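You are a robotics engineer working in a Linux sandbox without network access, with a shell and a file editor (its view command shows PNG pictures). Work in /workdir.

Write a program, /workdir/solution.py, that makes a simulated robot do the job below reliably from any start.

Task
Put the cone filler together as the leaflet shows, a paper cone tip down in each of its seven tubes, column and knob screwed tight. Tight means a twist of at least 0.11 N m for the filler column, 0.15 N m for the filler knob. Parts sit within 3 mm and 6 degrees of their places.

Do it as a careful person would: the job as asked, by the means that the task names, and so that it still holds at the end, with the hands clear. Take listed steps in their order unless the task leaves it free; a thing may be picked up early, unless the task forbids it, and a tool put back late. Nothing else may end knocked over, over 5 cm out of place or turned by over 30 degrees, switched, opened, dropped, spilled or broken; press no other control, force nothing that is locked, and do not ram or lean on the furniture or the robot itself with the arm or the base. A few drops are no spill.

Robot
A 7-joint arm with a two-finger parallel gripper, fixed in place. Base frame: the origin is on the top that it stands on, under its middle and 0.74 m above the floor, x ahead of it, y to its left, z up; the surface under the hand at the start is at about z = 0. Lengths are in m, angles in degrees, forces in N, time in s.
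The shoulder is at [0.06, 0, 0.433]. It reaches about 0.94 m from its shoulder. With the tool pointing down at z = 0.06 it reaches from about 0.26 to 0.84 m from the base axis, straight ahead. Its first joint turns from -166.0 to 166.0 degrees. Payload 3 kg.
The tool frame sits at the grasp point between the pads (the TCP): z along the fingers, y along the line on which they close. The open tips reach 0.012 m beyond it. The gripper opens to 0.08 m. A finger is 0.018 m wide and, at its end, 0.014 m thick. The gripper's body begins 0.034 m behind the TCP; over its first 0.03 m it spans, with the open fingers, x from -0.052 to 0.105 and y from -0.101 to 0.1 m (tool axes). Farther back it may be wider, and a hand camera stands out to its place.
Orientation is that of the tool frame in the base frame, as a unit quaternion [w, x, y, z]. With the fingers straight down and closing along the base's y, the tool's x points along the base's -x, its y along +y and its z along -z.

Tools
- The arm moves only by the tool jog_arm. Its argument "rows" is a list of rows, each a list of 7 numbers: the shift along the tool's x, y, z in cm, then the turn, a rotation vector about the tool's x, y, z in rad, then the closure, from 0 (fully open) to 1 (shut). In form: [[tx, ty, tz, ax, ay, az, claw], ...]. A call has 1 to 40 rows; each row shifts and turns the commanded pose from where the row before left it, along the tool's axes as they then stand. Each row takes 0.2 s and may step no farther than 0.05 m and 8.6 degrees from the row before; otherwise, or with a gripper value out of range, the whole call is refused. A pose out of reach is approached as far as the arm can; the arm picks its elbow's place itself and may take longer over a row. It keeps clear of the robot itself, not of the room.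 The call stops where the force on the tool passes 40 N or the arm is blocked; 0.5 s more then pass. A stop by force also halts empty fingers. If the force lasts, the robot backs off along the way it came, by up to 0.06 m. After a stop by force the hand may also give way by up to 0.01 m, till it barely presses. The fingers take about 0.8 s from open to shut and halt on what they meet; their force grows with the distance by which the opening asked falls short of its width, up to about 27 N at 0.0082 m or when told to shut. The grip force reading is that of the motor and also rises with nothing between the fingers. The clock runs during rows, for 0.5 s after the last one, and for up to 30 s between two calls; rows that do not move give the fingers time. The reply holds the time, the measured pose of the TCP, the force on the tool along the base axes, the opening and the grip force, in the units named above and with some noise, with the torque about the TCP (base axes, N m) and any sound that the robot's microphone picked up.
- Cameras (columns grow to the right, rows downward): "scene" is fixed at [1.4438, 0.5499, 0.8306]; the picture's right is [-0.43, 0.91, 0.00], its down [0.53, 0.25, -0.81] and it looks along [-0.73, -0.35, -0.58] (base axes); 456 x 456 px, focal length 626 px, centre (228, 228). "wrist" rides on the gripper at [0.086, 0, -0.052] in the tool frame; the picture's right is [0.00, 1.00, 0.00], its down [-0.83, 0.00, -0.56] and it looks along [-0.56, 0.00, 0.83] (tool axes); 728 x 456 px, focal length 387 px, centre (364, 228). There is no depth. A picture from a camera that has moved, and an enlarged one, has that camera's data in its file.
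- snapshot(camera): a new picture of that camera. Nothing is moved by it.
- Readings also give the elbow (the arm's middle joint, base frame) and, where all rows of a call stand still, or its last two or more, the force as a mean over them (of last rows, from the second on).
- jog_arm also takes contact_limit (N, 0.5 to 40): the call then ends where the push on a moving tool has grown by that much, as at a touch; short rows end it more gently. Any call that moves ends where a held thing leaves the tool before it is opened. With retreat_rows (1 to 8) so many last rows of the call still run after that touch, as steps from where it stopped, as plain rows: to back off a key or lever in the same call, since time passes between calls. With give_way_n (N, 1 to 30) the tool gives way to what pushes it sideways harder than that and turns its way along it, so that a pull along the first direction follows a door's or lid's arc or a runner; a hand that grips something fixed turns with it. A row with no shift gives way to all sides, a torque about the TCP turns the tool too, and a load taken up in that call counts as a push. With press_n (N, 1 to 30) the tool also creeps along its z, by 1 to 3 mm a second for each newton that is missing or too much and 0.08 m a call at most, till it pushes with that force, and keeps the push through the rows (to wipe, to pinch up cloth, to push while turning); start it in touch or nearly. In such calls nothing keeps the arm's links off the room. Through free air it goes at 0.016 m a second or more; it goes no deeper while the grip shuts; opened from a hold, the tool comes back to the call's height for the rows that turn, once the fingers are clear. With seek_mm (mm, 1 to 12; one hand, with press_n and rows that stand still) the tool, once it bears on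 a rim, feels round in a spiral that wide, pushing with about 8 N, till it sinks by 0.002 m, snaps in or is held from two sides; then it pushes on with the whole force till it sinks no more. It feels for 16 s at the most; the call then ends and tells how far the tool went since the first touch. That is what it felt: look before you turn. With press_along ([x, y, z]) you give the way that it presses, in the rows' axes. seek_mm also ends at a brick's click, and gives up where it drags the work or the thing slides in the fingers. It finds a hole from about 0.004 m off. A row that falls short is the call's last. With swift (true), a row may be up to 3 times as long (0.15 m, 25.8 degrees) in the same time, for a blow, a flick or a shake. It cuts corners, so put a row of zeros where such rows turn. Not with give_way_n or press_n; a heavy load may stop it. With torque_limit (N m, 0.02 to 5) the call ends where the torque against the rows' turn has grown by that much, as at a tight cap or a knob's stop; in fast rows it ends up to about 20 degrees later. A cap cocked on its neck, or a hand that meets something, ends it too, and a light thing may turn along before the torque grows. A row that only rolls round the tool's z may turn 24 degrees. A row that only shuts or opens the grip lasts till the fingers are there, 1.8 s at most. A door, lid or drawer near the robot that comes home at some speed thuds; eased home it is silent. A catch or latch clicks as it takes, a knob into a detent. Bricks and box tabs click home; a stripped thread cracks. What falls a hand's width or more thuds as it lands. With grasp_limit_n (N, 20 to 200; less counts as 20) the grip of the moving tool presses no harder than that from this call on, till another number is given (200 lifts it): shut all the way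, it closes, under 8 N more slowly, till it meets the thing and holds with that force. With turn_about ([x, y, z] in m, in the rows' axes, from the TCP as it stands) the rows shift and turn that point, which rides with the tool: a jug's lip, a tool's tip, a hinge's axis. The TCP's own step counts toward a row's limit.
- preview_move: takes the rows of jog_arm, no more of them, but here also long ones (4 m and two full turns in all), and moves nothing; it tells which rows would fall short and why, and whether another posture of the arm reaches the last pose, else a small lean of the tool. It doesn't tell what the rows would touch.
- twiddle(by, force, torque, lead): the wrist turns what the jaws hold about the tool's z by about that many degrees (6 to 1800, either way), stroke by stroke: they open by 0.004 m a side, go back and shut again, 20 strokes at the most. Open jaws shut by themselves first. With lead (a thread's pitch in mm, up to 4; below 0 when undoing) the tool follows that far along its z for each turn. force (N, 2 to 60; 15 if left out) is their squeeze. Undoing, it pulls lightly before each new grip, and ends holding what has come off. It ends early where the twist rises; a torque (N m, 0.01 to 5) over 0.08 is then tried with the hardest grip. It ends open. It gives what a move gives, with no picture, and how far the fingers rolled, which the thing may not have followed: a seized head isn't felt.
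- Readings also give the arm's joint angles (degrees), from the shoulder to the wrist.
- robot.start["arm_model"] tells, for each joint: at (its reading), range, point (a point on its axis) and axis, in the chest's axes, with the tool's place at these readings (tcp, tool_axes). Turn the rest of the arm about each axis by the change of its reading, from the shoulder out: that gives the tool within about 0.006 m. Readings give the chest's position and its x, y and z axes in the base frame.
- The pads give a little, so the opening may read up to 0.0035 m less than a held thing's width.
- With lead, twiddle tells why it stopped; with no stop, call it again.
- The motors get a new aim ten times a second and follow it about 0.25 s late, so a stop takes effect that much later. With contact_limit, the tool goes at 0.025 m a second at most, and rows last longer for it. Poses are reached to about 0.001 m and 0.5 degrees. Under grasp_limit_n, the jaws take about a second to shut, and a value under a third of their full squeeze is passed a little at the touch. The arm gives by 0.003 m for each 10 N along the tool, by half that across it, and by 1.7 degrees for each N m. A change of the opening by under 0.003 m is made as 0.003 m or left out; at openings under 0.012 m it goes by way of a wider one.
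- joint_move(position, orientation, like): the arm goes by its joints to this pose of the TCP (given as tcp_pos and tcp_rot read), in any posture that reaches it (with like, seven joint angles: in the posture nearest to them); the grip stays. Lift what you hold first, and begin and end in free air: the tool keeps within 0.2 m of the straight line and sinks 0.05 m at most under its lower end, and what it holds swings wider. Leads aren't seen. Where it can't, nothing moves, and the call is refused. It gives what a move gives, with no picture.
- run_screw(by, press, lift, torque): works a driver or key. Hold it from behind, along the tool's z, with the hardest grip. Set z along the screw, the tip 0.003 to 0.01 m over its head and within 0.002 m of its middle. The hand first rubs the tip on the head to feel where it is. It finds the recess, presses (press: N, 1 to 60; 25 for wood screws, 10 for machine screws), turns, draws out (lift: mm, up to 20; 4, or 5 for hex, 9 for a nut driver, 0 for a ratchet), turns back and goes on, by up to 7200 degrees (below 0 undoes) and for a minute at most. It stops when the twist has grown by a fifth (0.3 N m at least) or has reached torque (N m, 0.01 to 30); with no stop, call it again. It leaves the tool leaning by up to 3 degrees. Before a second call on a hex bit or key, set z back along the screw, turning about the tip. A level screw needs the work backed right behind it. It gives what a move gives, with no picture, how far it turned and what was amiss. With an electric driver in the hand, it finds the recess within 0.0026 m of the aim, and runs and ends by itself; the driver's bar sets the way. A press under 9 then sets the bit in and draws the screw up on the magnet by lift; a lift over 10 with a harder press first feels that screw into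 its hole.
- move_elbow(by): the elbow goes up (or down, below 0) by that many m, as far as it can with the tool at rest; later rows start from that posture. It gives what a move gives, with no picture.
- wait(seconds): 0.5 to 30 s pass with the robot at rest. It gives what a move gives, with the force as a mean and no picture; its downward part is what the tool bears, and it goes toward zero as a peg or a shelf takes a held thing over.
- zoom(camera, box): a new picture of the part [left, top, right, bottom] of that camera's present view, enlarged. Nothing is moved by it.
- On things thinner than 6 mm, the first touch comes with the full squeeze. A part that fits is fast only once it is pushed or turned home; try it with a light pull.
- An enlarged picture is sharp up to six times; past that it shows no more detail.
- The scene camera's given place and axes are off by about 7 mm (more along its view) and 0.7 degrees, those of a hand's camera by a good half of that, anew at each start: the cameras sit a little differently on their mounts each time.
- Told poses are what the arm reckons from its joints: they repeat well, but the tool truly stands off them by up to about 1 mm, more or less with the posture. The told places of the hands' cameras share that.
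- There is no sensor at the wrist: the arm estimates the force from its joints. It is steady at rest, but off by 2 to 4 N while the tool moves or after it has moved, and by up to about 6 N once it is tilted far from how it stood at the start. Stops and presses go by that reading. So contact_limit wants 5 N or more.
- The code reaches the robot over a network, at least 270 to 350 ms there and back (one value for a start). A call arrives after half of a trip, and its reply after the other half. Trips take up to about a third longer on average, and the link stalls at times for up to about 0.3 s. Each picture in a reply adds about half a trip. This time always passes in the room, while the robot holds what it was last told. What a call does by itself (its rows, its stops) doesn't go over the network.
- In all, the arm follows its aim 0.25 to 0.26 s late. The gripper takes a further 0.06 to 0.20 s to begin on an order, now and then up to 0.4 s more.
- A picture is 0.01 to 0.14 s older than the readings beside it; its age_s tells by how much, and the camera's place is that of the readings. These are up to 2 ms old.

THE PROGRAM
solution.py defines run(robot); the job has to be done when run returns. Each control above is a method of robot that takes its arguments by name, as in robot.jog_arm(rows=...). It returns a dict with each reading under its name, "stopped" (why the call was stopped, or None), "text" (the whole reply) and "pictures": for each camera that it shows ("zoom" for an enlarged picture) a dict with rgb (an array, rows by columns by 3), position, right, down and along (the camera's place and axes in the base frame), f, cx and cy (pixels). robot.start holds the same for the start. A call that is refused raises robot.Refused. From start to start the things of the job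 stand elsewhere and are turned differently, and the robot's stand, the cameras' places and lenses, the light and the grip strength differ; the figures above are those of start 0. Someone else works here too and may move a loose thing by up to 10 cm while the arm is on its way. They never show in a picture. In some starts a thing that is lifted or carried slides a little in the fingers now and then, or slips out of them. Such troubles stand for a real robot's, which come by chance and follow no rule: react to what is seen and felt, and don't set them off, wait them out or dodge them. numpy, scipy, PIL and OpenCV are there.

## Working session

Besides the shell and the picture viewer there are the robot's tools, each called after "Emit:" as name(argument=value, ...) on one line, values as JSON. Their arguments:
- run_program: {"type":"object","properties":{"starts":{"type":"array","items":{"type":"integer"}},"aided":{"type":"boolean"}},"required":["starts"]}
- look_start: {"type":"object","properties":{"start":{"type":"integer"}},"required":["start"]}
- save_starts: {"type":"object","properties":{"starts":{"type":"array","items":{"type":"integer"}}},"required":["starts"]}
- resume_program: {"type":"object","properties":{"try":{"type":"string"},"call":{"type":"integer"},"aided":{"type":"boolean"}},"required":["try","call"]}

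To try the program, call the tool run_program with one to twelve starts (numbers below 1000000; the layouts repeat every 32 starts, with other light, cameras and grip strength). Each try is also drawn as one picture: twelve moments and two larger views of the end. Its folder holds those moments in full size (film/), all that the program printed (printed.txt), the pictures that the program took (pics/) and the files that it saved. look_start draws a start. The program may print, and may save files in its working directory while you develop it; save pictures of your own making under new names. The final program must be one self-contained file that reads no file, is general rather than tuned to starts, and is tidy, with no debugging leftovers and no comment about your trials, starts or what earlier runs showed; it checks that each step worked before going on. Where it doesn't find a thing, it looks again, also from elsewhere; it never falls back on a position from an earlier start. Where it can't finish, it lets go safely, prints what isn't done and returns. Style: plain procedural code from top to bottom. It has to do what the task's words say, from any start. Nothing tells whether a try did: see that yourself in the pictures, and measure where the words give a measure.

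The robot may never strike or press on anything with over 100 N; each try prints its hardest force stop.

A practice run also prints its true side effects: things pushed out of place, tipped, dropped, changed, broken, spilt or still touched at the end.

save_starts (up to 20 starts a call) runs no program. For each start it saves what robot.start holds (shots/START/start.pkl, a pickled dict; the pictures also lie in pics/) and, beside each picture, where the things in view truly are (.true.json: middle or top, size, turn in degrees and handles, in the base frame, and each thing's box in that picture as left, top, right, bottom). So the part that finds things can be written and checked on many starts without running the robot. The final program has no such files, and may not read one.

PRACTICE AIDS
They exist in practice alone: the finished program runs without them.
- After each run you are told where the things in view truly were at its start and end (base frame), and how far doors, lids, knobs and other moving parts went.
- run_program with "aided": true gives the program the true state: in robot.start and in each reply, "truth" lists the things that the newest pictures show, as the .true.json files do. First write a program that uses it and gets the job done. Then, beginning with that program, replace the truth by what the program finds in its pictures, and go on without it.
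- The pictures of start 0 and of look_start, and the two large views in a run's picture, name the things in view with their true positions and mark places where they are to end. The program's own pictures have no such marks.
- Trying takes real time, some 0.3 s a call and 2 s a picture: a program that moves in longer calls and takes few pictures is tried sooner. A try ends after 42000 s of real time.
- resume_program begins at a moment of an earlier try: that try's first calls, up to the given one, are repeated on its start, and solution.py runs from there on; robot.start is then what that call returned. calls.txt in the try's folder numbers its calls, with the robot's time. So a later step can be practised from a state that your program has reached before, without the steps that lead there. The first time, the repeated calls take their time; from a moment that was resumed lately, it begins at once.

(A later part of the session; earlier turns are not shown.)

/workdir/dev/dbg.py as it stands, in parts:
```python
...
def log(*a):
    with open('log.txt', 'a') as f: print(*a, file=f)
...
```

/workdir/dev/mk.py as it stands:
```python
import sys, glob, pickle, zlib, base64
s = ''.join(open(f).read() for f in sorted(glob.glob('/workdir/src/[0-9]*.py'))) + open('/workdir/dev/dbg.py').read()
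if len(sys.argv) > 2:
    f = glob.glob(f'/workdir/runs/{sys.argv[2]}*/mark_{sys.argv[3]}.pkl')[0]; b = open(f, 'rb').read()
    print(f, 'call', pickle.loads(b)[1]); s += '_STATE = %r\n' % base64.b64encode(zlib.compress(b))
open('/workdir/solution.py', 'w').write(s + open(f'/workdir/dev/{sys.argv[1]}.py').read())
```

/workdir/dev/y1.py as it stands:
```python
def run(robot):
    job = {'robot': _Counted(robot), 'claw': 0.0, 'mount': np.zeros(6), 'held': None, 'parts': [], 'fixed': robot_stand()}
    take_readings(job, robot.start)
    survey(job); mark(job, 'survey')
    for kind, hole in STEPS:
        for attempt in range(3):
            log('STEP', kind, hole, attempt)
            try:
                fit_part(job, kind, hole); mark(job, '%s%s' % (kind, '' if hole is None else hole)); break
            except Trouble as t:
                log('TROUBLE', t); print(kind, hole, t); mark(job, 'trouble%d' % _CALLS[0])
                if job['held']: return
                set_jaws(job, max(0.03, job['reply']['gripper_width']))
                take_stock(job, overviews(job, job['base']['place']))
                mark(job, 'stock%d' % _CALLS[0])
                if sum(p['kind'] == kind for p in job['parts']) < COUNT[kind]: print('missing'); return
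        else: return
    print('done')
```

Emit:
run_program(starts=[0,2,3,4])

```text
start 0: the program crashed; ended at 93 s after 49 calls; force stops 0; side effects: filler column is still touched; picture: runs/030_start0/film.png
truly, at the start (base frame, m): filler base middle [0.488, 0.069, 0.017], turned 178.0 degrees; guide disc middle [0.732, 0.034, 0.011], turned 113.0 degrees; cone tube middle [0.822, 0.222, 0.059], turned -175.0 degrees; paper cone middle [0.339, 0.272, 0.061], turned -177.0 degrees; cone tube middle [0.78, 0.219, 0.059], turned -175.0 degrees; paper cone middle [0.297, 0.27, 0.061], turned -177.0 degrees; cone tube middle [0.738, 0.215, 0.059], turned -175.0 degrees; paper cone middle [0.255, 0.268, 0.061], turned -177.0 degrees; cone tube middle [0.696, 0.212, 0.059], turned -175.0 degrees; paper cone middle [0.213, 0.266, 0.061], turned -177.0 degrees; cone tube middle [0.805, 0.17, 0.059], turned -175.0 degrees; paper cone middle [0.32, 0.221, 0.061], turned -177.0 degrees; cone tube middle [0.763, 0.167, 0.059], turned -175.0 degrees; paper cone middle [0.278, 0.219, 0.061], turned -177.0 degrees; cone tube middle [0.721, 0.164, 0.059], turned -175.0 degrees; paper cone middle [0.236, 0.217, 0.061], turned -177.0 degrees
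truly, at the end (base frame, m): filler base middle [0.488, 0.069, 0.017], turned 178.0 degrees; guide disc middle [0.732, 0.034, 0.011], turned 113.0 degrees; cone tube middle [0.822, 0.222, 0.059], turned -175.0 degrees; paper cone middle [0.339, 0.272, 0.061], turned -177.0 degrees; cone tube middle [0.78, 0.219, 0.059], turned -175.0 degrees; paper cone middle [0.297, 0.27, 0.061], turned -177.0 degrees; cone tube middle [0.738, 0.215, 0.059], turned -175.0 degrees; paper cone middle [0.255, 0.268, 0.061], turned -177.0 degrees; cone tube middle [0.696, 0.212, 0.059], turned -175.0 degrees; paper cone middle [0.213, 0.266, 0.061], turned -177.0 degrees; cone tube middle [0.805, 0.17, 0.059], turned -175.0 degrees; paper cone middle [0.32, 0.221, 0.061], turned -177.0 degrees; cone tube middle [0.763, 0.167, 0.059], turned -175.0 degrees; paper cone middle [0.278, 0.219, 0.061], turned -177.0 degrees; cone tube middle [0.721, 0.164, 0.059], turned -175.0 degrees; paper cone middle [0.236, 0.217, 0.061], turned -177.0 degrees
Traceback (most recent call last):
  File "solution.py", line 1204, in run
    fit_part(job, kind, hole); mark(job, '%s%s' % (kind, '' if hole is None else hole)); break
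    ~~~~~~~~^^^^^^^^^^^^^^^^^
  File "solution.py", line 1128, in fit_part
    heading = put_in(job, seat)
  File "solution.py", line 1035, in put_in
    mouth, seat = find_mouth(job, check_hold(job), kind, seat)
                                  ~~~~~~~~~~^^^^^
  File "solution.py", line 923, in check_hold
    log('held', held['kind'], 'before %.2f best %.2f final %.2f' % (before, best, score), 'moved', mm(held['offset'] - start), 'turned', np.degrees(Rotation.from_matrix(held['turn'] @ start_turn.T).as_rotvec()).round(1), 'offset', mm(held['offset']), 'SLID' * (best > before))
                                                                                                                                                                                                                                                           ~~~~~~~^~~~~~~~~~~~~~~~~
TypeError: can't multiply sequence by non-int of type 'numpy.bool'

start 2: the program crashed; ended at 104 s after 51 calls; force stops 0; side effects: filler column is still touched; picture: runs/030_start2/film.png
truly, at the start (base frame, m): filler base middle [0.267, -0.371, 0.017], turned -137.0 degrees; guide disc middle [0.455, -0.541, 0.011], turned -10.0 degrees; cone tube middle [0.581, -0.422, 0.059], turned 127.0 degrees; paper cone middle [0.328, -0.144, 0.061], turned 121.0 degrees; cone tube middle [0.556, -0.388, 0.059], turned 127.0 degrees; paper cone middle [0.306, -0.108, 0.061], turned 121.0 degrees; cone tube middle [0.531, -0.355, 0.059], turned 127.0 degrees; paper cone middle [0.284, -0.072, 0.061], turned 121.0 degrees; cone tube middle [0.505, -0.321, 0.059], turned 127.0 degrees; paper cone middle [0.262, -0.036, 0.061], turned 121.0 degrees; cone tube middle [0.529, -0.435, 0.059],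 turned 127.0 degrees; paper cone middle [0.274, -0.152, 0.061], turned 121.0 degrees; cone tube middle [0.503, -0.402, 0.059], turned 127.0 degrees; paper cone middle [0.252, -0.116, 0.061], turned 121.0 degrees; cone tube middle [0.478, -0.368, 0.059], turned 127.0 degrees; paper cone middle [0.231, -0.08, 0.061], turned 121.0 degrees
truly, at the end (base frame, m): filler base middle [0.267, -0.371, 0.017], turned -137.0 degrees; guide disc middle [0.455, -0.541, 0.011], turned -10.0 degrees; cone tube middle [0.581, -0.422, 0.059], turned 127.0 degrees; paper cone middle [0.328, -0.144, 0.061], turned 121.0 degrees; cone tube middle [0.556, -0.388, 0.059], turned 127.0 degrees; paper cone middle [0.306, -0.108, 0.061], turned 121.0 degrees; cone tube middle [0.531, -0.355, 0.059], turned 127.0 degrees; paper cone middle [0.284, -0.072, 0.061], turned 121.0 degrees; cone tube middle [0.505, -0.321, 0.059], turned 127.0 degrees; paper cone middle [0.262, -0.036, 0.061], turned 121.0 degrees; cone tube middle [0.529, -0.435, 0.059], turned 127.0 degrees; paper cone middle [0.274, -0.152, 0.061], turned 121.0 degrees; cone tube middle [0.503, -0.402, 0.059], turned 127.0 degrees; paper cone middle [0.252, -0.116, 0.061], turned 121.0 degrees; cone tube middle [0.478, -0.368, 0.059], turned 127.0 degrees; paper cone middle [0.231, -0.08, 0.061], turned 121.0 degrees
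Traceback (most recent call last):
  File "solution.py", line 1204, in run
    fit_part(job, kind, hole); mark(job, '%s%s' % (kind, '' if hole is None else hole)); break
    ~~~~~~~~^^^^^^^^^^^^^^^^^
  File "solution.py", line 1128, in fit_part
    heading = put_in(job, seat)
  File "solution.py", line 1035, in put_in
    mouth, seat = find_mouth(job, check_hold(job), kind, seat)
                                  ~~~~~~~~~~^^^^^
  File "solution.py", line 923, in check_hold
    log('held', held['kind'], 'before %.2f best %.2f final %.2f' % (before, best, score), 'moved', mm(held['offset'] - start), 'turned', np.degrees(Rotation.from_matrix(held['turn'] @ start_turn.T).as_rotvec()).round(1), 'offset', mm(held['offset']), 'SLID' * (best > before))
                                                                                                                                                                                                                                                           ~~~~~~~^~~~~~~~~~~~~~~~~
TypeError: can't multiply sequence by non-int of type 'numpy.bool'

start 3: the program crashed; ended at 100 s after 52 calls; force stops 0; side effects: filler column is still touched; picture: runs/030_start3/film.png
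truly, at the start (base frame, m): filler base middle [0.451, -0.028, 0.017], turned 56.0 degrees; guide disc middle [0.235, 0.085, 0.011], turned -85.0 degrees; cone tube middle [0.177, -0.152, 0.059], turned 27.0 degrees; paper cone middle [0.661, -0.146, 0.061], turned 3.0 degrees; cone tube middle [0.215, -0.132, 0.059], turned 27.0 degrees; paper cone middle [0.703, -0.144, 0.061], turned 3.0 degrees; cone tube middle [0.252, -0.113, 0.059], turned 27.0 degrees; paper cone middle [0.745, -0.142, 0.061], turned 3.0 degrees; cone tube middle [0.289, -0.094, 0.059], turned 27.0 degrees; paper cone middle [0.787, -0.139, 0.061], turned 3.0 degrees; cone tube middle [0.173, -0.097, 0.059], turned 27.0 degrees; paper cone middle [0.679, -0.095, 0.061], turned 3.0 degrees; cone tube middle [0.21, -0.078, 0.059], turned 27.0 degrees; paper cone middle [0.721, -0.093, 0.061], turned 3.0 degrees; cone tube middle [0.248, -0.059, 0.059], turned 27.0 degrees; paper cone middle [0.763, -0.091, 0.061], turned 3.0 degrees
truly, at the end (base frame, m): filler base middle [0.451, -0.028, 0.017], turned 56.0 degrees; guide disc middle [0.235, 0.085, 0.011], turned -85.0 degrees; cone tube middle [0.177, -0.152, 0.059], turned 27.0 degrees; paper cone middle [0.661, -0.146, 0.061], turned 3.0 degrees; cone tube middle [0.215, -0.132, 0.059], turned 27.0 degrees; paper cone middle [0.703, -0.144, 0.061], turned 3.0 degrees; cone tube middle [0.252, -0.113, 0.059], turned 27.0 degrees; paper cone middle [0.745, -0.142, 0.061], turned 3.0 degrees; cone tube middle [0.289, -0.094, 0.059], turned 27.0 degrees; paper cone middle [0.787, -0.139, 0.061], turned 3.0 degrees; cone tube middle [0.173, -0.097, 0.059], turned 27.0 degrees; paper cone middle [0.679, -0.095, 0.061], turned 3.0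 degrees; cone tube middle [0.21, -0.078, 0.059], turned 27.0 degrees; paper cone middle [0.721, -0.093, 0.061], turned 3.0 degrees; cone tube middle [0.248, -0.059, 0.059], turned 27.0 degrees; paper cone middle [0.763, -0.091, 0.061], turned 3.0 degrees
Traceback (most recent call last):
  File "solution.py", line 1204, in run
    fit_part(job, kind, hole); mark(job, '%s%s' % (kind, '' if hole is None else hole)); break
    ~~~~~~~~^^^^^^^^^^^^^^^^^
  File "solution.py", line 1128, in fit_part
    heading = put_in(job, seat)
  File "solution.py", line 1035, in put_in
    mouth, seat = find_mouth(job, check_hold(job), kind, seat)
                                  ~~~~~~~~~~^^^^^
  File "solution.py", line 923, in check_hold
    log('held', held['kind'], 'before %.2f best %.2f final %.2f' % (before, best, score), 'moved', mm(held['offset'] - start), 'turned', np.degrees(Rotation.from_matrix(held['turn'] @ start_turn.T).as_rotvec()).round(1), 'offset', mm(held['offset']), 'SLID' * (best > before))
                                                                                                                                                                                                                                                           ~~~~~~~^~~~~~~~~~~~~~~~~
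TypeError: can't multiply sequence by non-int of type 'numpy.bool'

start 4: the program crashed; ended at 93 s after 48 calls; force stops 0; side effects: filler column is still touched; picture: runs/030_start4/film.png
truly, at the start (base frame, m): filler base middle [0.275, 0.399, 0.017], turned 137.0 degrees; guide disc middle [0.487, 0.457, 0.011], turned 31.0 degrees; cone tube middle [0.434, 0.642, 0.059], turned -145.0 degrees; paper cone middle [0.089, 0.34, 0.061], turned -155.0 degrees; cone tube middle [0.4, 0.618, 0.059], turned -145.0 degrees; paper cone middle [0.051, 0.322, 0.061], turned -155.0 degrees; cone tube middle [0.365, 0.594, 0.059], turned -145.0 degrees; paper cone middle [0.013, 0.304, 0.061], turned -155.0 degrees; cone tube middle [0.331, 0.57, 0.059], turned -145.0 degrees; cone tube middle [0.445, 0.589, 0.059], turned -145.0 degrees; paper cone middle [0.092, 0.286, 0.061], turned -155.0 degrees; cone tube middle [0.411, 0.565, 0.059], turned -145.0 degrees; paper cone middle [0.054, 0.268, 0.061], turned -155.0 degrees; cone tube middle [0.376, 0.541, 0.059], turned -145.0 degrees; paper cone middle [0.016, 0.25, 0.061], turned -155.0 degrees; filling dish middle [0.21, 0.194, 0.013], turned -56.0 degrees
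truly, at the end (base frame, m): filler base middle [0.275, 0.399, 0.017], turned 137.0 degrees; guide disc middle [0.487, 0.457, 0.011], turned 31.0 degrees; cone tube middle [0.434, 0.642, 0.059], turned -145.0 degrees; paper cone middle [0.089, 0.34, 0.061], turned -155.0 degrees; cone tube middle [0.4, 0.618, 0.059], turned -145.0 degrees; paper cone middle [0.051, 0.322, 0.061], turned -155.0 degrees; cone tube middle [0.365, 0.594, 0.059], turned -145.0 degrees; paper cone middle [0.013, 0.304, 0.061], turned -155.0 degrees; cone tube middle [0.331, 0.57, 0.059], turned -145.0 degrees; paper cone middle [-0.025, 0.286, 0.061], turned -155.0 degrees; cone tube middle [0.445, 0.589, 0.059], turned -145.0 degrees; paper cone middle [0.092, 0.286, 0.061], turned -155.0 degrees; cone tube middle [0.411, 0.565, 0.059], turned -145.0 degrees; paper cone middle [0.054, 0.268, 0.061], turned -155.0 degrees; cone tube middle [0.376, 0.541, 0.059], turned -145.0 degrees; paper cone middle [0.016, 0.25, 0.061], turned -155.0 degrees
Traceback (most recent call last):
  File "solution.py", line 1204, in run
    fit_part(job, kind, hole); mark(job, '%s%s' % (kind, '' if hole is None else hole)); break
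    ~~~~~~~~^^^^^^^^^^^^^^^^^
  File "solution.py", line 1128, in fit_part
    heading = put_in(job, seat)
  File "solution.py", line 1035, in put_in
    mouth, seat = find_mouth(job, check_hold(job), kind, seat)
                                  ~~~~~~~~~~^^^^^
  File "solution.py", line 923, in check_hold
    log('held', held['kind'], 'before %.2f best %.2f final %.2f' % (before, best, score), 'moved', mm(held['offset'] - start), 'turned', np.degrees(Rotation.from_matrix(held['turn'] @ start_turn.T).as_rotvec()).round(1), 'offset', mm(held['offset']), 'SLID' * (best > before))
                                                                                                                                                                                                                                                           ~~~~~~~^~~~~~~~~~~~~~~~~
TypeError: can't multiply sequence by non-int of type 'numpy.bool'
```

```bash
cd /workdir; sed -i "s/'SLID' \* (best > before)/'SLID' * int(best > before)/" src/75_pick.py; cat >> dev/y1.py <<'EOF'
_run = run
def run(robot):
    import traceback
    try: _run(robot)
    except Exception: log(traceback.format_exc()); print('EXC', traceback.format_exc()[-300:])
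EOF
python3 dev/mk.py y1; for s in 0 2 3 4; do grep -v '^  \|^way' runs/030_start$s/log.txt | cut -c1-190; done
```

```text
disc [0.96, 0.23, 0.2, 0.2, 0.15, 0.11, 0.11] [[732.2, 36.0]]
dish [0.85, 0.26, 0.22, 0.18, 0.15, 0.14, 0.14] [[272.3, 45.9]]
tube [0.69, 0.68, 0.66, 0.61, 0.59, 0.38, 0.36] [[739.0, 218.0], [696.3, 214.0], [721.6, 165.3], [779.6, 220.7], [763.6, 170.0], [758.9, -139.3], [806.3, 171.3]]
cone [0.7, 0.7, 0.62, 0.62, 0.61, 0.47, 0.37, 0.36, 0.36, 0.31, 0.28] [[318.9, 221.3], [277.6, 219.3], [338.3, 272.0], [254.3, 268.0], [295.6, 270.6], [489.6, -220.0], [244.9, 209.3]]
knob [0.9, 0.44] [[403.6, -52.0]]
column [0.47, 0.29, 0.27] [[466.9, 256.0]]
tube [0.82, 0.82, 0.82, 0.8, 0.79, 0.78, 0.71, 0.27, 0.22, 0.21, 0.16, 0.16, 0.15] [[804.3, 171.3], [821.7, 223.3], [738.4, 216.0], [763.0, 168.0], [696.3, 212.7], [779.6, 219.3], [721.0, 16
cone [0.81, 0.78, 0.76, 0.76, 0.75, 0.73, 0.69, 0.33, 0.21] [[235.8, 217.2], [339.2, 272.6], [278.6, 219.3], [319.8, 221.2], [213.2, 265.9], [255.2, 267.9], [296.5, 271.3]]
MARK survey 37 cpu 11
STEP column None 0
grips [(0.4, [32.0, 0.0]), (0.4, [56.0, 0.0]), (0.4, [44.0, 0.0])]
sight column 0.64 [0.7, 1.9, -1.5] [467.6, 257.9, 8.5]
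sight column 0.69 [0.1, 0.0, 0.0] [467.7, 257.9, 8.5]
ends [(0.1, [105.0, 0.0]), (0.3, [117.0, 0.0]), (0.5, [93.0, 0.0])]
disc [0.92, 0.19, 0.17, 0.15, 0.15, 0.12, 0.12] [[454.7, -539.5]]
dish [0.82, 0.21, 0.17, 0.16, 0.15, 0.14, 0.11] [[100.7, -209.6]]
tube [0.69, 0.67, 0.67, 0.63, 0.62, 0.62, 0.55] [[528.0, -434.9], [502.7, -400.9], [477.4, -367.5], [555.3, -387.6], [530.0, -354.3], [504.7, -320.9], [580.7, -421.6]]
cone [0.76, 0.69, 0.66, 0.66, 0.45, 0.39, 0.39, 0.36, 0.36, 0.35, 0.35, 0.33] [[273.4, -150.9], [326.7, -143.6], [252.0, -116.2], [304.7, -108.2], [78.7, -417.6], [-60.6, -492.9], [282.7, -7
knob [0.88, 0.4, 0.37] [[392.0, -172.2]]
column [0.49, 0.31] [[392.7, -285.5]]
tube [0.8, 0.78, 0.78, 0.77, 0.75, 0.74, 0.72, 0.29, 0.24, 0.21] [[530.0, -355.0], [504.6, -321.6], [478.0, -368.3], [580.6, -421.6], [502.7, -401.6], [528.0, -434.9], [556.0, -388.3]]
cone [0.79, 0.77, 0.77, 0.77, 0.72, 0.71, 0.7, 0.31, 0.3, 0.24, 0.2] [[261.4, -36.2], [273.4, -151.6], [231.5, -79.7], [251.4, -116.2], [304.6, -107.6], [326.7, -143.6], [284.8, -71.6]]
MARK survey 39 cpu 16
STEP column None 0
grips [(0.3, [-41.0, 0.0]), (0.3, [-53.0, 0.0]), (0.3, [-17.0, 0.0])]
sight column 0.71 [1.6, 0.7, -0.3] [394.3, -284.8, 9.7]
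sight column 0.64 [0.2, 0.2, 0.1] [394.5, -284.6, 9.9]
ends [(0.1, [35.0, -0.0]), (0.3, [47.0, -0.0]), (0.5, [23.0, -0.0])]
disc [0.96, 0.26, 0.22, 0.21, 0.19, 0.17, 0.16] [[236.4, 87.0]]
dish [0.84, 0.21, 0.19, 0.17, 0.13, 0.13, 0.1] [[661.1, 51.7]]
tube [0.7, 0.68, 0.67, 0.61, 0.53, 0.41, 0.36, 0.33] [[215.1, -130.4], [211.1, -76.3], [252.4, -111.0], [249.1, -56.3], [290.4, -91.6], [175.1, -95.0], [179.1, -149.0]]
cone [0.76, 0.76, 0.75, 0.71, 0.7, 0.46, 0.45, 0.42, 0.37, 0.34, 0.34, 0.31] [[703.1, -141.7], [721.8, -91.0], [679.8, -93.0], [661.1, -144.3], [743.7, -139.0], [490.5, 244.4], [762.4, -88.3
knob [0.88, 0.41] [[705.8, -211.6]]
column [0.54] [[494.5, -201.7]]
tube [0.87, 0.86, 0.84, 0.84, 0.83, 0.82, 0.82] [[173.1, -96.2], [247.8, -57.6], [177.8, -150.3], [289.1, -92.2], [214.4, -130.9], [210.4, -76.9], [251.8, -111.6]]
cone [0.82, 0.81, 0.8, 0.79, 0.79, 0.75, 0.74, 0.22, 0.21, 0.17, 0.16] [[661.8, -145.0], [721.8, -91.7], [787.8, -137.6], [703.7, -142.3], [679.7, -93.6], [745.1, -139.7], [763.1, -89.0]]
MARK survey 40 cpu 12
STEP column None 0
grips [(0.2, [-25.0, 0.0]), (0.2, [-13.0, 0.0]), (0.2, [-37.0, 0.0])]
sight column 0.69 [-0.0, -1.8, 0.2] [494.5, -203.5, 10.2]
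sight column 0.68 [0.0, 0.1, -0.4] [494.5, -203.4, 9.8]
ends [(0.2, [92.0, -0.0]), (0.3, [104.0, -0.0]), (0.6, [80.0, -0.0])]
disc [0.96, 0.25, 0.17, 0.16, 0.14, 0.13, 0.13] [[486.6, 460.6]]
dish [0.83, 0.28, 0.18, 0.18, 0.13, 0.13, 0.13] [[212.0, 194.6]]
tube [0.75, 0.74, 0.73, 0.73, 0.72, 0.69, 0.58] [[410.7, 567.2], [330.0, 571.9], [375.9, 543.3], [364.6, 595.9], [445.3, 591.2], [399.3, 620.5], [433.3, 644.5]]
cone [0.7, 0.68, 0.66, 0.65, 0.62, 0.55, 0.42, 0.39, 0.37, 0.35] [[14.7, 303.3], [89.3, 340.6], [51.3, 321.9], [93.3, 286.6], [54.7, 268.6], [-24.0, 285.2], [17.3, 249.2]]
knob [0.88, 0.45] [[134.6, 432.5]]
column [0.44] [[211.9, 525.2]]
tube [0.8, 0.79, 0.77, 0.76, 0.75, 0.75, 0.69, 0.26, 0.24] [[411.3, 565.9], [399.3, 618.6], [365.3, 593.9], [377.3, 541.9], [445.3, 589.2], [433.3, 642.5], [330.6, 569.9]]
cone [0.82, 0.82, 0.75, 0.75, 0.72, 0.72, 0.69, 0.24, 0.21, 0.21, 0.17] [[89.0, 341.7], [91.7, 287.0], [13.0, 305.7], [-26.4, 287.0], [53.7, 269.0], [51.0, 323.7], [15.7, 249.7]]
MARK survey 37 cpu 12
STEP column None 0
grips [(0.2, [74.0, 0.0]), (0.2, [62.0, 0.0]), (0.3, [50.0, 0.0])]
sight column 0.61 [0.1, 1.5, -0.8] [212.0, 526.7, 9.2]
sight column 0.62 [0.2, -0.3, -0.4] [212.2, 526.4, 8.9]
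ends [(0.1, [158.0, -0.0]), (0.3, [170.0, -0.0]), (0.5, [146.0, -0.0])]
```

Emit:
run_program(starts=[0])

```text
start 0: the program ran to its end; ended at 768 s after 359 calls; force stops 1, the hardest at 91 N; side effects: none; picture: runs/031_start0/film.png
truly, at the start (base frame, m): filler base middle [0.488, 0.069, 0.017], turned 178.0 degrees; guide disc middle [0.732, 0.034, 0.011], turned 113.0 degrees; cone tube middle [0.822, 0.222, 0.059], turned -175.0 degrees; paper cone middle [0.339, 0.272, 0.061], turned -177.0 degrees; cone tube middle [0.78, 0.219, 0.059], turned -175.0 degrees; paper cone middle [0.297, 0.27, 0.061], turned -177.0 degrees; cone tube middle [0.738, 0.215, 0.059], turned -175.0 degrees; paper cone middle [0.255, 0.268, 0.061], turned -177.0 degrees; cone tube middle [0.696, 0.212, 0.059], turned -175.0 degrees; paper cone middle [0.213, 0.266, 0.061], turned -177.0 degrees; cone tube middle [0.805, 0.17, 0.059], turned -175.0 degrees; paper cone middle [0.32, 0.221, 0.061], turned -177.0 degrees; cone tube middle [0.763, 0.167, 0.059], turned -175.0 degrees; paper cone middle [0.278, 0.219, 0.061], turned -177.0 degrees; cone tube middle [0.721, 0.164, 0.059], turned -175.0 degrees; paper cone middle [0.236, 0.217, 0.061], turned -177.0 degrees
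truly, at the end (base frame, m): filler base middle [0.488, 0.069, 0.017], turned 178.0 degrees; guide disc middle [0.488, 0.069, 0.074], turned 76.0 degrees; cone tube middle [0.521, 0.041, 0.063], turned 90.0 degrees; paper cone middle [0.53, 0.078, 0.069], turned 161.0 degrees; cone tube middle [0.454, 0.044, 0.063], turned -79.0 degrees; paper cone middle [0.509, 0.107, 0.069], turned -139.0 degrees; cone tube middle [0.472, 0.109, 0.063], turned 170.0 degrees; paper cone middle [0.446, 0.08, 0.069], turned 160.0 degrees; cone tube middle [0.53, 0.077, 0.063], turned 32.0 degrees; paper cone middle [0.213, 0.266, 0.061], turned -177.0 degrees; cone tube middle [0.487, 0.026, 0.063], turned -131.0 degrees; paper cone middle [0.47, 0.109, 0.069], turned 156.0 degrees; cone tube middle [0.446, 0.08, 0.063], turned 9.0 degrees; paper cone middle [0.278, 0.219, 0.061], turned -177.0 degrees; cone tube middle [0.509, 0.108, 0.063], turned -104.0 degrees; paper cone middle [0.236, 0.217, 0.061], turned -177.0 degrees
cone 3 the cone does not sit right
missing
```

```bash
cd /workdir; f=runs/031_start0/log.txt; grep -n 'NOT' $f | grep -v 'changed by as much' | cut -c1-260 | head -20; echo; sed -n '/STEP column/,/STEP tube 1/p' $f | grep -v '^  look\|^way' | cut -c1-230
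```

```text
1:  #0  t0 [473.0, 298.9, 304.2, 0.1, -0.0] q [36, 4, 0, 134, 0, 42, 36] F [0.0, 0.0, 0.0] M [0.0, 0.0, 0.0] w 0.08 0.1 NOT 
93:  #56 jog_ t121 [489.2, 68.5, 123.4, -253.5, -0.4] q [48, 28, -30, 143, 49, 19, -134] F [-3.0, 0.1, 2.5] M [0.09, -0.06, -0.09] w 0.0131 27.4 NOT 
95:  #57 jog_ t123 [488.1, 69.7, 122.7, 89.4, -0.2] q [51, 29, -33, 143, 52, 20, -118] F [-1.7, -2.4, -2.7] M [0.31, -0.27, -0.08] w 0.0131 27.2 NOT stopped in row 4: the force on the tool passed its limit at 91 N (the readings are from after the stop); the co
100:  #61 twid t181 [487.8, 69.2, 119.8, -75.5, 1.0] q [37, 26, -20, 144, 42, 15, 53] F [0.8, 0.8, -0.1] M [0.06, 0.04, -0.15] w 0.0222 0.2 NOT 
101:  #62 jog_ t185 [488.1, 69.3, 121.3, -163.8, 0.5] q [85, 56, -63, 140, 85, 49, 119] F [0.2, 0.4, -1.4] M [0.04, 0.01, -0.07] w 0.0222 0.1 NOT 
102:  #63 jog_ t186 [487.7, 68.2, 121.5, -164.3, 0.4] q [89, 65, -67, 140, 90, 57, 119] F [-0.8, 0.1, -1.1] M [0.05, -0.16, -0.14] w 0.0222 0.1 NOT 
104:  #64 twid t214 [487.8, 69.6, 119.5, -104.3, 0.5] q [67, 37, -46, 141, 69, 28, 65] F [1.8, -0.5, -1.1] M [0.15, 0.22, -0.12] w 0.0222 0.1 NOT 
107:  #67 jog_ t219 [487.1, 69.1, 118.8, -163.4, 0.4] q [81, 51, -60, 140, 82, 43, 119] F [0.5, 0.8, -2.1] M [-0.08, -0.09, -0.26] w 0.0133 26.8 NOT stopped in row 3: the torque grew by the amount asked; the commanded pose is now the measured one
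109:  #69 jog_ t222 [486.3, 68.6, 147.8, -163.1, 0.5] q [94, 69, -74, 141, 90, 64, 119] F [0.4, -0.4, -1.2] M [0.11, -0.17, -0.22] w 0.0222 0.1 NOT 
213:  #132 jog_ t351 [509.8, 107.7, 109.7, -260.8, 13.6] q [140, -45, -129, 133, -78, 48, -28] F [-2.2, -2.5, 5.8] M [-0.09, -0.09, -0.03] w 0.0179 26.4 NOT 
288:  #178 jog_ t431 [446.1, 81.1, 170.5, -156.2, 15.0] q [164, -13, -150, 163, 18, -10, -209] F [0.4, -0.9, -1.5] M [0.16, -0.11, -0.04] w 0.0181 26.6 NOT 
290:  #180 jog_ t434 [446.7, 81.1, 162.5, -156.1, 14.9] q [164, -16, -151, 163, 17, -11, -210] F [-0.4, 1.0, 0.2] M [-0.02, -0.16, 0.03] w 0.0179 27.1 NOT 
292:  #181 jog_ t447 [446.0, 80.5, 149.0, -156.1, 15.4] q [163, -19, -151, 162, 15, -14, -210] F [0.5, 0.0, -0.9] M [0.12, 0.05, -0.07] w 0.0179 27.4 NOT 
294:  #182 jog_ t448 [444.9, 80.0, 145.1, -156.1, 15.4] q [164, -20, -152, 162, 15, -15, -210] F [-0.6, -1.1, -0.9] M [0.25, -0.15, 0.03] w 0.0179 27.1 NOT 
296:  #184 jog_ t451 [445.5, 78.0, 137.5, -155.6, 15.3] q [163, -22, -152, 161, 13, -16, -210] F [0.0, 0.4, -1.1] M [-0.07, -0.06, -0.13] w 0.0179 26.9 NOT 
298:  #185 jog_ t464 [445.5, 77.2, 122.5, -155.6, 15.3] q [163, -26, -154, 160, 12, -18, -210] F [-0.3, -0.4, -0.3] M [0.21, 0.04, 0.01] w 0.0179 27.1 NOT 
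300:  #186 jog_ t465 [445.5, 77.2, 122.5, -155.6, 15.3] q [163, -26, -154, 160, 12, -18, -210] F [-0.3, -0.4, -0.3] M [0.2, 0.04, 0.01] w 0.0179 26.7 NOT 
302:  #188 jog_ t467 [444.7, 77.7, 122.9, -156.0, 15.7] q [163, -26, -154, 160, 12, -19, -210] F [2.0, -0.3, -1.0] M [-0.06, 0.02, 0.0] w 0.0179 27.3 NOT 

STEP column None 0
  #38 jog_ t71 [310.4, 244.3, 318.1, -15.3, 25.0] q [42, -15, -7, 152, 20, 61, 39] F [1.8, -1.3, -2.4] M [0.14, 0.13, -0.26] w 0.03 0.1  
grips [(0.4, [32.0, 0.0]), (0.4, [56.0, 0.0]), (0.4, [44.0, 0.0])]
  #39 join t74 [467.2, 255.4, 177.6, 32.0, 0.2] q [33, 17, -1, 141, 0, 22, 0] F [0.4, -1.8, 0.1] M [0.13, -0.1, -0.23] w 0.03 0.1  
sight column 0.63 [0.4, 2.7, -1.0] [467.4, 258.1, 9.0]
  #41 jog_ t76 [467.2, 258.4, 162.6, 31.9, 0.2] q [34, 20, -1, 140, 0, 20, 0] F [-0.7, 0.5, -1.2] M [0.03, -0.07, -0.05] w 0.03 0.0  
sight column 0.67 [0.1, 0.1, -0.3] [467.4, 258.1, 8.7]
  #43 jog_ t80 [467.2, 258.2, 106.2, 31.9, 0.1] q [33, 29, -1, 138, 0, 13, 0] F [0.5, -0.1, -0.5] M [0.19, 0.01, 0.03] w 0.03 0.0  
  #44 jog_ t82 [467.2, 258.2, 106.3, 31.9, 0.1] q [33, 29, 0, 138, 1, 13, 0] F [0.6, 0.1, -0.4] M [0.21, 0.03, 0.03] w 0.0131 27.2  
  #45 jog_ t83 [466.9, 258.3, 141.4, 31.9, 0.1] q [33, 23, -1, 139, 0, 18, 0] F [0.3, 0.7, -3.0] M [0.04, -0.03, -0.23] w 0.0131 27.3  
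ends [(0.1, [105.0, 0.0]), (0.3, [117.0, 0.0]), (0.5, [93.0, 0.0])]
  #46 join t87 [477.4, 164.1, 282.7, 68.8, -0.1] q [87, -6, -66, 146, -9, 36, -41] F [0.2, 0.1, -2.8] M [0.11, -0.12, -0.14] w 0.0131 26.9  
  #47 join t89 [487.7, 68.7, 272.5, -254.8, -0.1] q [76, -9, -69, 150, -15, 35, -86] F [-0.9, 1.1, -3.3] M [-0.03, -0.1, -0.08] w 0.0131 27.2  
  #48 jog_ t93 [487.9, 69.1, 177.6, -254.9, 0.3] q [63, 20, -47, 148, 38, 23, -123] F [0.7, -0.5, -1.6] M [0.07, -0.16, -0.13] w 0.0131 26.9  
held column before 0.49 best 0.49 final 0.54 moved [0.4, 0.2, 0.1] turned [ 0.2  0.2 -0. ] offset [-0.0, 0.2, 97.7] 
mouth base 0.92 [0.2, 0.1, -0.1] 0.0
  #50 jog_ t97 [488.1, 68.9, 142.9, -254.9, -0.2] q [55, 26, -38, 145, 49, 21, -131] F [-0.9, 0.7, -0.4] M [0.12, -0.28, -0.03] w 0.0131 27.6  
held column before 0.50 best 0.50 final 0.50 moved [0.1, -0.1, 0.1] turned [ 0.1  0.  -0. ] offset [0.0, 0.1, 97.7] 
mouth base 0.93 [-0.0, -0.3, -0.0] 0.1
  #52 jog_ t99 [488.3, 68.9, 137.9, -254.9, -0.2] q [54, 26, -36, 144, 50, 21, -132] F [-1.1, -0.3, -2.1] M [0.08, -0.14, -0.17] w 0.0131 26.8  
  #53 jog_ t101 [487.4, 69.5, 123.7, -254.9, -0.2] q [52, 29, -33, 143, 53, 19, -134] F [0.3, 2.1, -4.2] M [-0.02, -0.04, 0.07] w 0.0131 27.0 NOT stopped in row 9: the force on the tool changed by as much as was asked; the command
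  #54 jog_ t102 [488.9, 68.6, 126.3, -254.9, -0.3] q [52, 28, -34, 143, 52, 20, -134] F [0.4, -0.9, -2.2] M [0.22, 0.08, -0.12] w 0.0133 27.6  
  #55 jog_ t104 [488.6, 69.1, 123.7, -254.9, -0.2] q [51, 29, -33, 143, 53, 19, -134] F [0.4, 1.2, -1.0] M [-0.09, -0.13, -0.17] w 0.0131 27.1 NOT stopped in row 3: the force on the tool changed by as much as was asked; the comman
  TEXT jog_arm mean force: [-0.96, -0.31, 4.11] | joints allow a turn about the tool's z of: [260.0, -160.0] | the tool went since the first touch: [-0.0001, -0.0002, -0.0006]
  #56 jog_ t121 [489.2, 68.5, 123.4, -253.5, -0.4] q [48, 28, -30, 143, 49, 19, -134] F [-3.0, 0.1, 2.5] M [0.09, -0.06, -0.09] w 0.0131 27.4 NOT 
FOOT [0.4, -0.3, 25.7]
  #57 jog_ t123 [488.1, 69.7, 122.7, 89.4, -0.2] q [51, 29, -33, 143, 52, 20, -118] F [-1.7, -2.4, -2.7] M [0.31, -0.27, -0.08] w 0.0131 27.2 NOT stopped in row 4: the force on the tool passed its limit at 91 N (the readings are f
  #58 jog_ t124 [489.9, 70.0, 123.3, 89.4, -0.2] q [51, 29, -33, 143, 52, 20, -118] F [0.6, -0.7, -1.6] M [0.24, 0.0, -0.16] w 0.0241 0.0  
  #59 jog_ t126 [488.5, 69.9, 125.8, -254.6, -0.3] q [48, 27, -30, 144, 48, 18, -131] F [0.5, -1.7, -1.0] M [0.09, -0.04, -0.15] w 0.0241 0.1  
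  #60 jog_ t127 [488.5, 70.3, 123.4, -254.7, -0.2] q [47, 27, -29, 144, 48, 18, -131] F [1.4, 0.2, -0.4] M [-0.03, 0.0, -0.23] w 0.0241 0.1  
  TEXT twiddle mean force: [0.76, 0.59, -0.09] | stops so far: 1, the hardest at 91 N | fingers rolled: 900.0 | strokes: 6
  #61 twid t181 [487.8, 69.2, 119.8, -75.5, 1.0] q [37, 26, -20, 144, 42, 15, 53] F [0.8, 0.8, -0.1] M [0.06, 0.04, -0.15] w 0.0222 0.2 NOT 
  #62 jog_ t185 [488.1, 69.3, 121.3, -163.8, 0.5] q [85, 56, -63, 140, 85, 49, 119] F [0.2, 0.4, -1.4] M [0.04, 0.01, -0.07] w 0.0222 0.1 NOT 
  #63 jog_ t186 [487.7, 68.2, 121.5, -164.3, 0.4] q [89, 65, -67, 140, 90, 57, 119] F [-0.8, 0.1, -1.1] M [0.05, -0.16, -0.14] w 0.0222 0.1 NOT 
  TEXT twiddle mean force: [1.42, -0.62, -1.2] | stops so far: 1, the hardest at 91 N | fingers rolled: 300.0 | strokes: 3
  #64 twid t214 [487.8, 69.6, 119.5, -104.3, 0.5] q [67, 37, -46, 141, 69, 28, 65] F [1.8, -0.5, -1.1] M [0.15, 0.22, -0.12] w 0.0222 0.1 NOT 
  #65 jog_ t217 [486.2, 70.7, 118.8, -161.2, 0.2] q [76, 45, -55, 140, 77, 36, 119] F [-0.6, 2.5, -0.2] M [-0.24, -0.27, -0.03] w 0.0222 0.1 NOT stopped in row 9: the force on the tool changed by as much as was asked; the commande
  #66 jog_ t218 [487.2, 69.1, 118.8, -161.4, 0.2] q [76, 45, -55, 140, 77, 36, 119] F [-0.7, 0.3, 0.3] M [-0.02, -0.21, -0.24] w 0.0131 26.8  
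  #67 jog_ t219 [487.1, 69.1, 118.8, -163.4, 0.4] q [81, 51, -60, 140, 82, 43, 119] F [0.5, 0.8, -2.1] M [-0.08, -0.09, -0.26] w 0.0133 26.8 NOT stopped in row 3: the torque grew by the amount asked; the commanded pose is now the 
  #68 jog_ t221 [487.1, 69.0, 118.8, -163.6, 0.4] q [81, 51, -60, 140, 82, 43, 119] F [0.9, -0.6, -1.8] M [0.09, -0.04, -0.24] w 0.0222 0.2  
  #69 jog_ t222 [486.3, 68.6, 147.8, -163.1, 0.5] q [94, 69, -74, 141, 90, 64, 119] F [0.4, -0.4, -1.2] M [0.11, -0.17, -0.22] w 0.0222 0.1 NOT 
SEATED column 0.62 [0.4, -0.1, 0.6] -11.5
base 0.84 [0.1, 0.2, -0.2] -0.5
MARK column 71 cpu 14
STEP disc None 0
  #72 jog_ t225 [486.5, 68.5, 147.7, -163.1, 0.5] q [94, 69, -74, 141, 90, 64, 119] F [0.4, -0.3, -1.2] M [0.1, -0.16, -0.21] w 0.0452 0.1  
grips [(0.5, [51.0, 0.0]), (0.5, [63.0, 0.0]), (0.5, [75.0, 0.0])]
  #73 join t233 [486.5, 69.2, 177.7, -163.2, 0.6] q [116, -34, -116, 145, -62, 35, -145] F [1.3, -1.0, -0.4] M [0.28, -0.1, -0.05] w 0.0452 0.2  
  #74 join t235 [584.6, 55.4, 200.1, -221.5, 0.5] q [128, -35, -124, 129, -48, 40, -100] F [0.9, 1.1, -1.3] M [-0.23, 0.01, -0.14] w 0.0452 0.1  
  #75 join t238 [732.0, 36.3, 178.9, 50.9, -0.0] q [150, -50, -141, 96, -39, 49, -25] F [0.5, -1.1, 0.7] M [0.1, -0.08, -0.2] w 0.0452 0.0  
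  #76 join t239 [732.5, 36.1, 88.9, 50.9, -0.0] q [151, -61, -143, 91, -48, 45, -22] F [0.4, 0.6, -0.6] M [0.06, -0.09, -0.08] w 0.0452 0.1  
sight disc 0.95 [-0.4, -1.0, 0.8] [731.9, 35.1, 0.8]
  #78 jog_ t241 [732.1, 35.0, 46.7, 50.9, -0.2] q [149, -69, -140, 87, -57, 46, -19] F [0.6, 0.2, -1.3] M [0.15, -0.03, -0.24] w 0.0452 0.1  
sight disc 0.89 [-0.1, -0.1, 0.1] [731.8, 35.0, 0.9]
  #80 jog_ t244 [732.1, 35.2, 19.6, 51.1, -0.2] q [146, -76, -135, 83, -65, 49, -17] F [-0.8, -0.6, -0.7] M [0.07, -0.13, 0.17] w 0.0452 0.0  
  #81 jog_ t245 [732.2, 35.1, 19.8, 51.1, -0.2] q [146, -76, -135, 83, -65, 49, -17] F [-0.8, -0.8, -0.7] M [0.1, -0.13, 0.18] w 0.0296 26.9  
  #82 jog_ t247 [731.5, 34.4, 54.8, 51.1, -0.0] q [144, -72, -133, 87, -64, 51, -17] F [0.6, 0.6, -0.8] M [-0.1, 0.03, -0.03] w 0.0296 27.3  
ends [(0.0, [13.0, -0.0]), (0.3, [321.0, -0.0]), (0.3, [64.0, -0.0])]
  #83 join t249 [731.3, 34.8, 203.9, 51.1, -0.0] q [143, -52, -132, 96, -46, 55, -23] F [0.2, -0.5, -1.9] M [0.11, -0.18, -0.13] w 0.0296 26.8  
  #84 join t251 [488.0, 68.9, 193.7, 12.9, -0.1] q [130, -17, -127, 148, -34, 25, 20] F [1.3, -0.1, -1.7] M [0.15, 0.16, -0.09] w 0.0296 26.5  
  #85 jog_ t252 [487.9, 69.1, 193.7, 12.9, 0.1] q [130, -17, -127, 148, -34, 25, 20] F [1.6, 0.7, -1.7] M [0.06, 0.1, -0.02] w 0.0296 27.9  
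held disc before 0.69 best 0.69 final 0.69 moved [0.5, 0.3, -0.4] turned [ 0.2  0.5 -0.2] offset [0.9, 0.3, 18.4] 
filler seen 0.28 1.06
  #87 jog_ t255 [488.6, 69.5, 176.8, 13.0, -0.4] q [135, -20, -133, 147, -40, 23, 25] F [0.3, 1.4, -1.5] M [-0.1, -0.19, -0.03] w 0.0296 27.0  
  #88 jog_ t257 [488.7, 69.5, 160.6, 13.0, -0.5] q [136, -24, -135, 146, -47, 23, 30] F [-0.4, -0.4, -1.2] M [0.15, -0.18, -0.15] w 0.0296 27.1  
  #89 jog_ t260 [488.6, 69.9, 120.9, 13.0, -0.4] q [135, -35, -137, 142, -65, 25, 42] F [0.2, -0.8, -1.4] M [0.23, -0.1, -0.03] w 0.0296 27.1  
sunk True
  #90 jog_ t261 [488.7, 69.7, 121.1, 12.4, -0.4] q [135, -35, -137, 142, -65, 25, 43] F [-0.2, -0.3, -0.1] M [0.15, -0.31, -0.09] w 0.0395 0.0  
  #91 jog_ t263 [488.5, 69.7, 191.3, 12.4, -0.4] q [119, -25, -118, 147, -48, 30, 31] F [1.9, -1.5, -2.1] M [0.27, 0.13, -0.18] w 0.0395 0.1  
SEATED disc 0.83 [0.3, -0.0, 1.6] 0.1
MARK disc 92 cpu 17
STEP tube 0 0
  #93 jog_ t265 [488.7, 69.9, 191.0, 12.4, -0.4] q [120, -25, -118, 146, -49, 30, 31] F [1.8, -1.5, -2.1] M [0.27, 0.12, -0.18] w 0.0276 0.1  
grips [(4.6, [162.0, 14.0]), (4.7, [-18.0, 14.0]), (4.9, [162.0, 21.0])]
  #94 join t270 [696.1, 213.0, 175.6, -197.6, 14.0] q [157, -53, -132, 102, -69, 45, -101] F [-0.4, 0.9, -0.4] M [-0.12, -0.25, -0.06] w 0.0276 0.0  
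sight tube 0.75 [-0.3, -0.2, -0.0] [695.9, 212.5, 6.0]
  #96 jog_ t272 [696.3, 212.3, 135.2, -197.6, 14.0] q [155, -60, -130, 100, -78, 47, -97] F [0.0, 1.0, 0.4] M [-0.05, -0.16, -0.22] w 0.0276 0.1  
sight tube 0.7 [-0.4, -0.0, -0.9] [695.5, 212.4, 5.1]
  #98 jog_ t275 [695.1, 212.4, 105.1, -197.6, 14.0] q [153, -68, -126, 98, -86, 51, -95] F [1.0, 1.8, -0.1] M [0.01, 0.1, -0.03] w 0.0276 0.0  
  #99 jog_ t276 [695.0, 212.5, 105.0, -197.6, 14.0] q [153, -68, -126, 98, -86, 51, -95] F [1.0, 1.8, 0.1] M [0.0, 0.11, -0.03] w 0.0179 27.1  
  #100 jog_ t278 [694.6, 212.5, 139.8, -197.6, 14.0] q [151, -65, -123, 100, -83, 53, -96] F [-0.2, 0.9, -1.2] M [-0.11, -0.12, -0.23] w 0.0179 26.7  
ends [(1.8, [9.0, 14.0]), (1.9, [21.0, 14.0]), (2.0, [-3.0, 14.0])]
  #101 join t280 [680.5, 199.8, 285.4, -211.3, 14.0] q [147, -43, -119, 107, -61, 57, -92] F [1.3, 1.3, -1.2] M [0.05, 0.02, 0.0] w 0.0179 26.3  
  #102 join t283 [530.7, 78.4, 275.4, 9.6, 13.9] q [129, -17, -119, 130, -18, 57, 13] F [0.5, -0.4, -1.4] M [-0.07, -0.02, -0.28] w 0.0179 27.3  
  #103 jog_ t286 [530.1, 78.4, 239.5, 9.3, 13.8] q [132, -23, -123, 131, -24, 54, 18] F [1.6, 0.9, -2.2] M [-0.04, 0.02, -0.09] w 0.0179 27.2  
held tube before 0.45 best 0.45 final 0.50 moved [-0.4, 0.4, -0.0] turned [ 0.3 -0.1  0.3] offset [-24.1, 0.4, 97.0] 
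mouth disc 0.87 [0.4, -0.3, 1.9] 0.1
  #105 jog_ t290 [530.9, 77.3, 177.9, 9.3, 13.8] q [138, -32, -131, 130, -34, 49, 24] F [0.0, -0.9, -0.8] M [0.08, -0.16, -0.31] w 0.0179 27.4  
held tube before 0.60 best 0.60 final 0.60 moved [-0.3, -0.3, 0.0] turned [ 0.1 -0.1  0.2] offset [-24.4, 0.1, 97.1] 
mouth disc 0.84 [0.4, 0.2, 2.0] 0.1
  #107 jog_ t292 [530.9, 77.1, 172.3, 9.2, 14.0] q [138, -33, -131, 129, -34, 48, 24] F [1.3, 0.1, -2.4] M [0.08, 0.08, -0.1] w 0.0179 27.2  
  #108 jog_ t294 [530.9, 77.3, 155.7, 9.2, 14.2] q [140, -35, -133, 129, -37, 47, 25] F [0.5, -1.4, -0.3] M [0.23, -0.14, -0.25] w 0.0179 27.0  
  #109 jog_ t297 [531.5, 76.3, 116.1, 9.2, 14.2] q [139, -44, -134, 126, -46, 47, 31] F [0.7, -1.5, -1.0] M [0.19, -0.07, -0.14] w 0.0179 26.7  
sunk True
  #110 jog_ t298 [531.4, 76.3, 116.0, 9.2, 14.0] q [139, -44, -134, 126, -46, 47, 31] F [0.7, -1.3, -0.6] M [0.2, -0.03, -0.16] w 0.0239 0.1  
  #111 jog_ t300 [530.7, 77.1, 166.2, 9.2, 14.0] q [134, -38, -126, 129, -41, 51, 28] F [0.6, 0.1, 0.7] M [0.05, -0.27, -0.23] w 0.0239 0.0  
SEATED tube 0.75 [-0.5, -0.8, 0.8] -11.0
MARK tube0 112 cpu 19
STEP tube 1 0
```

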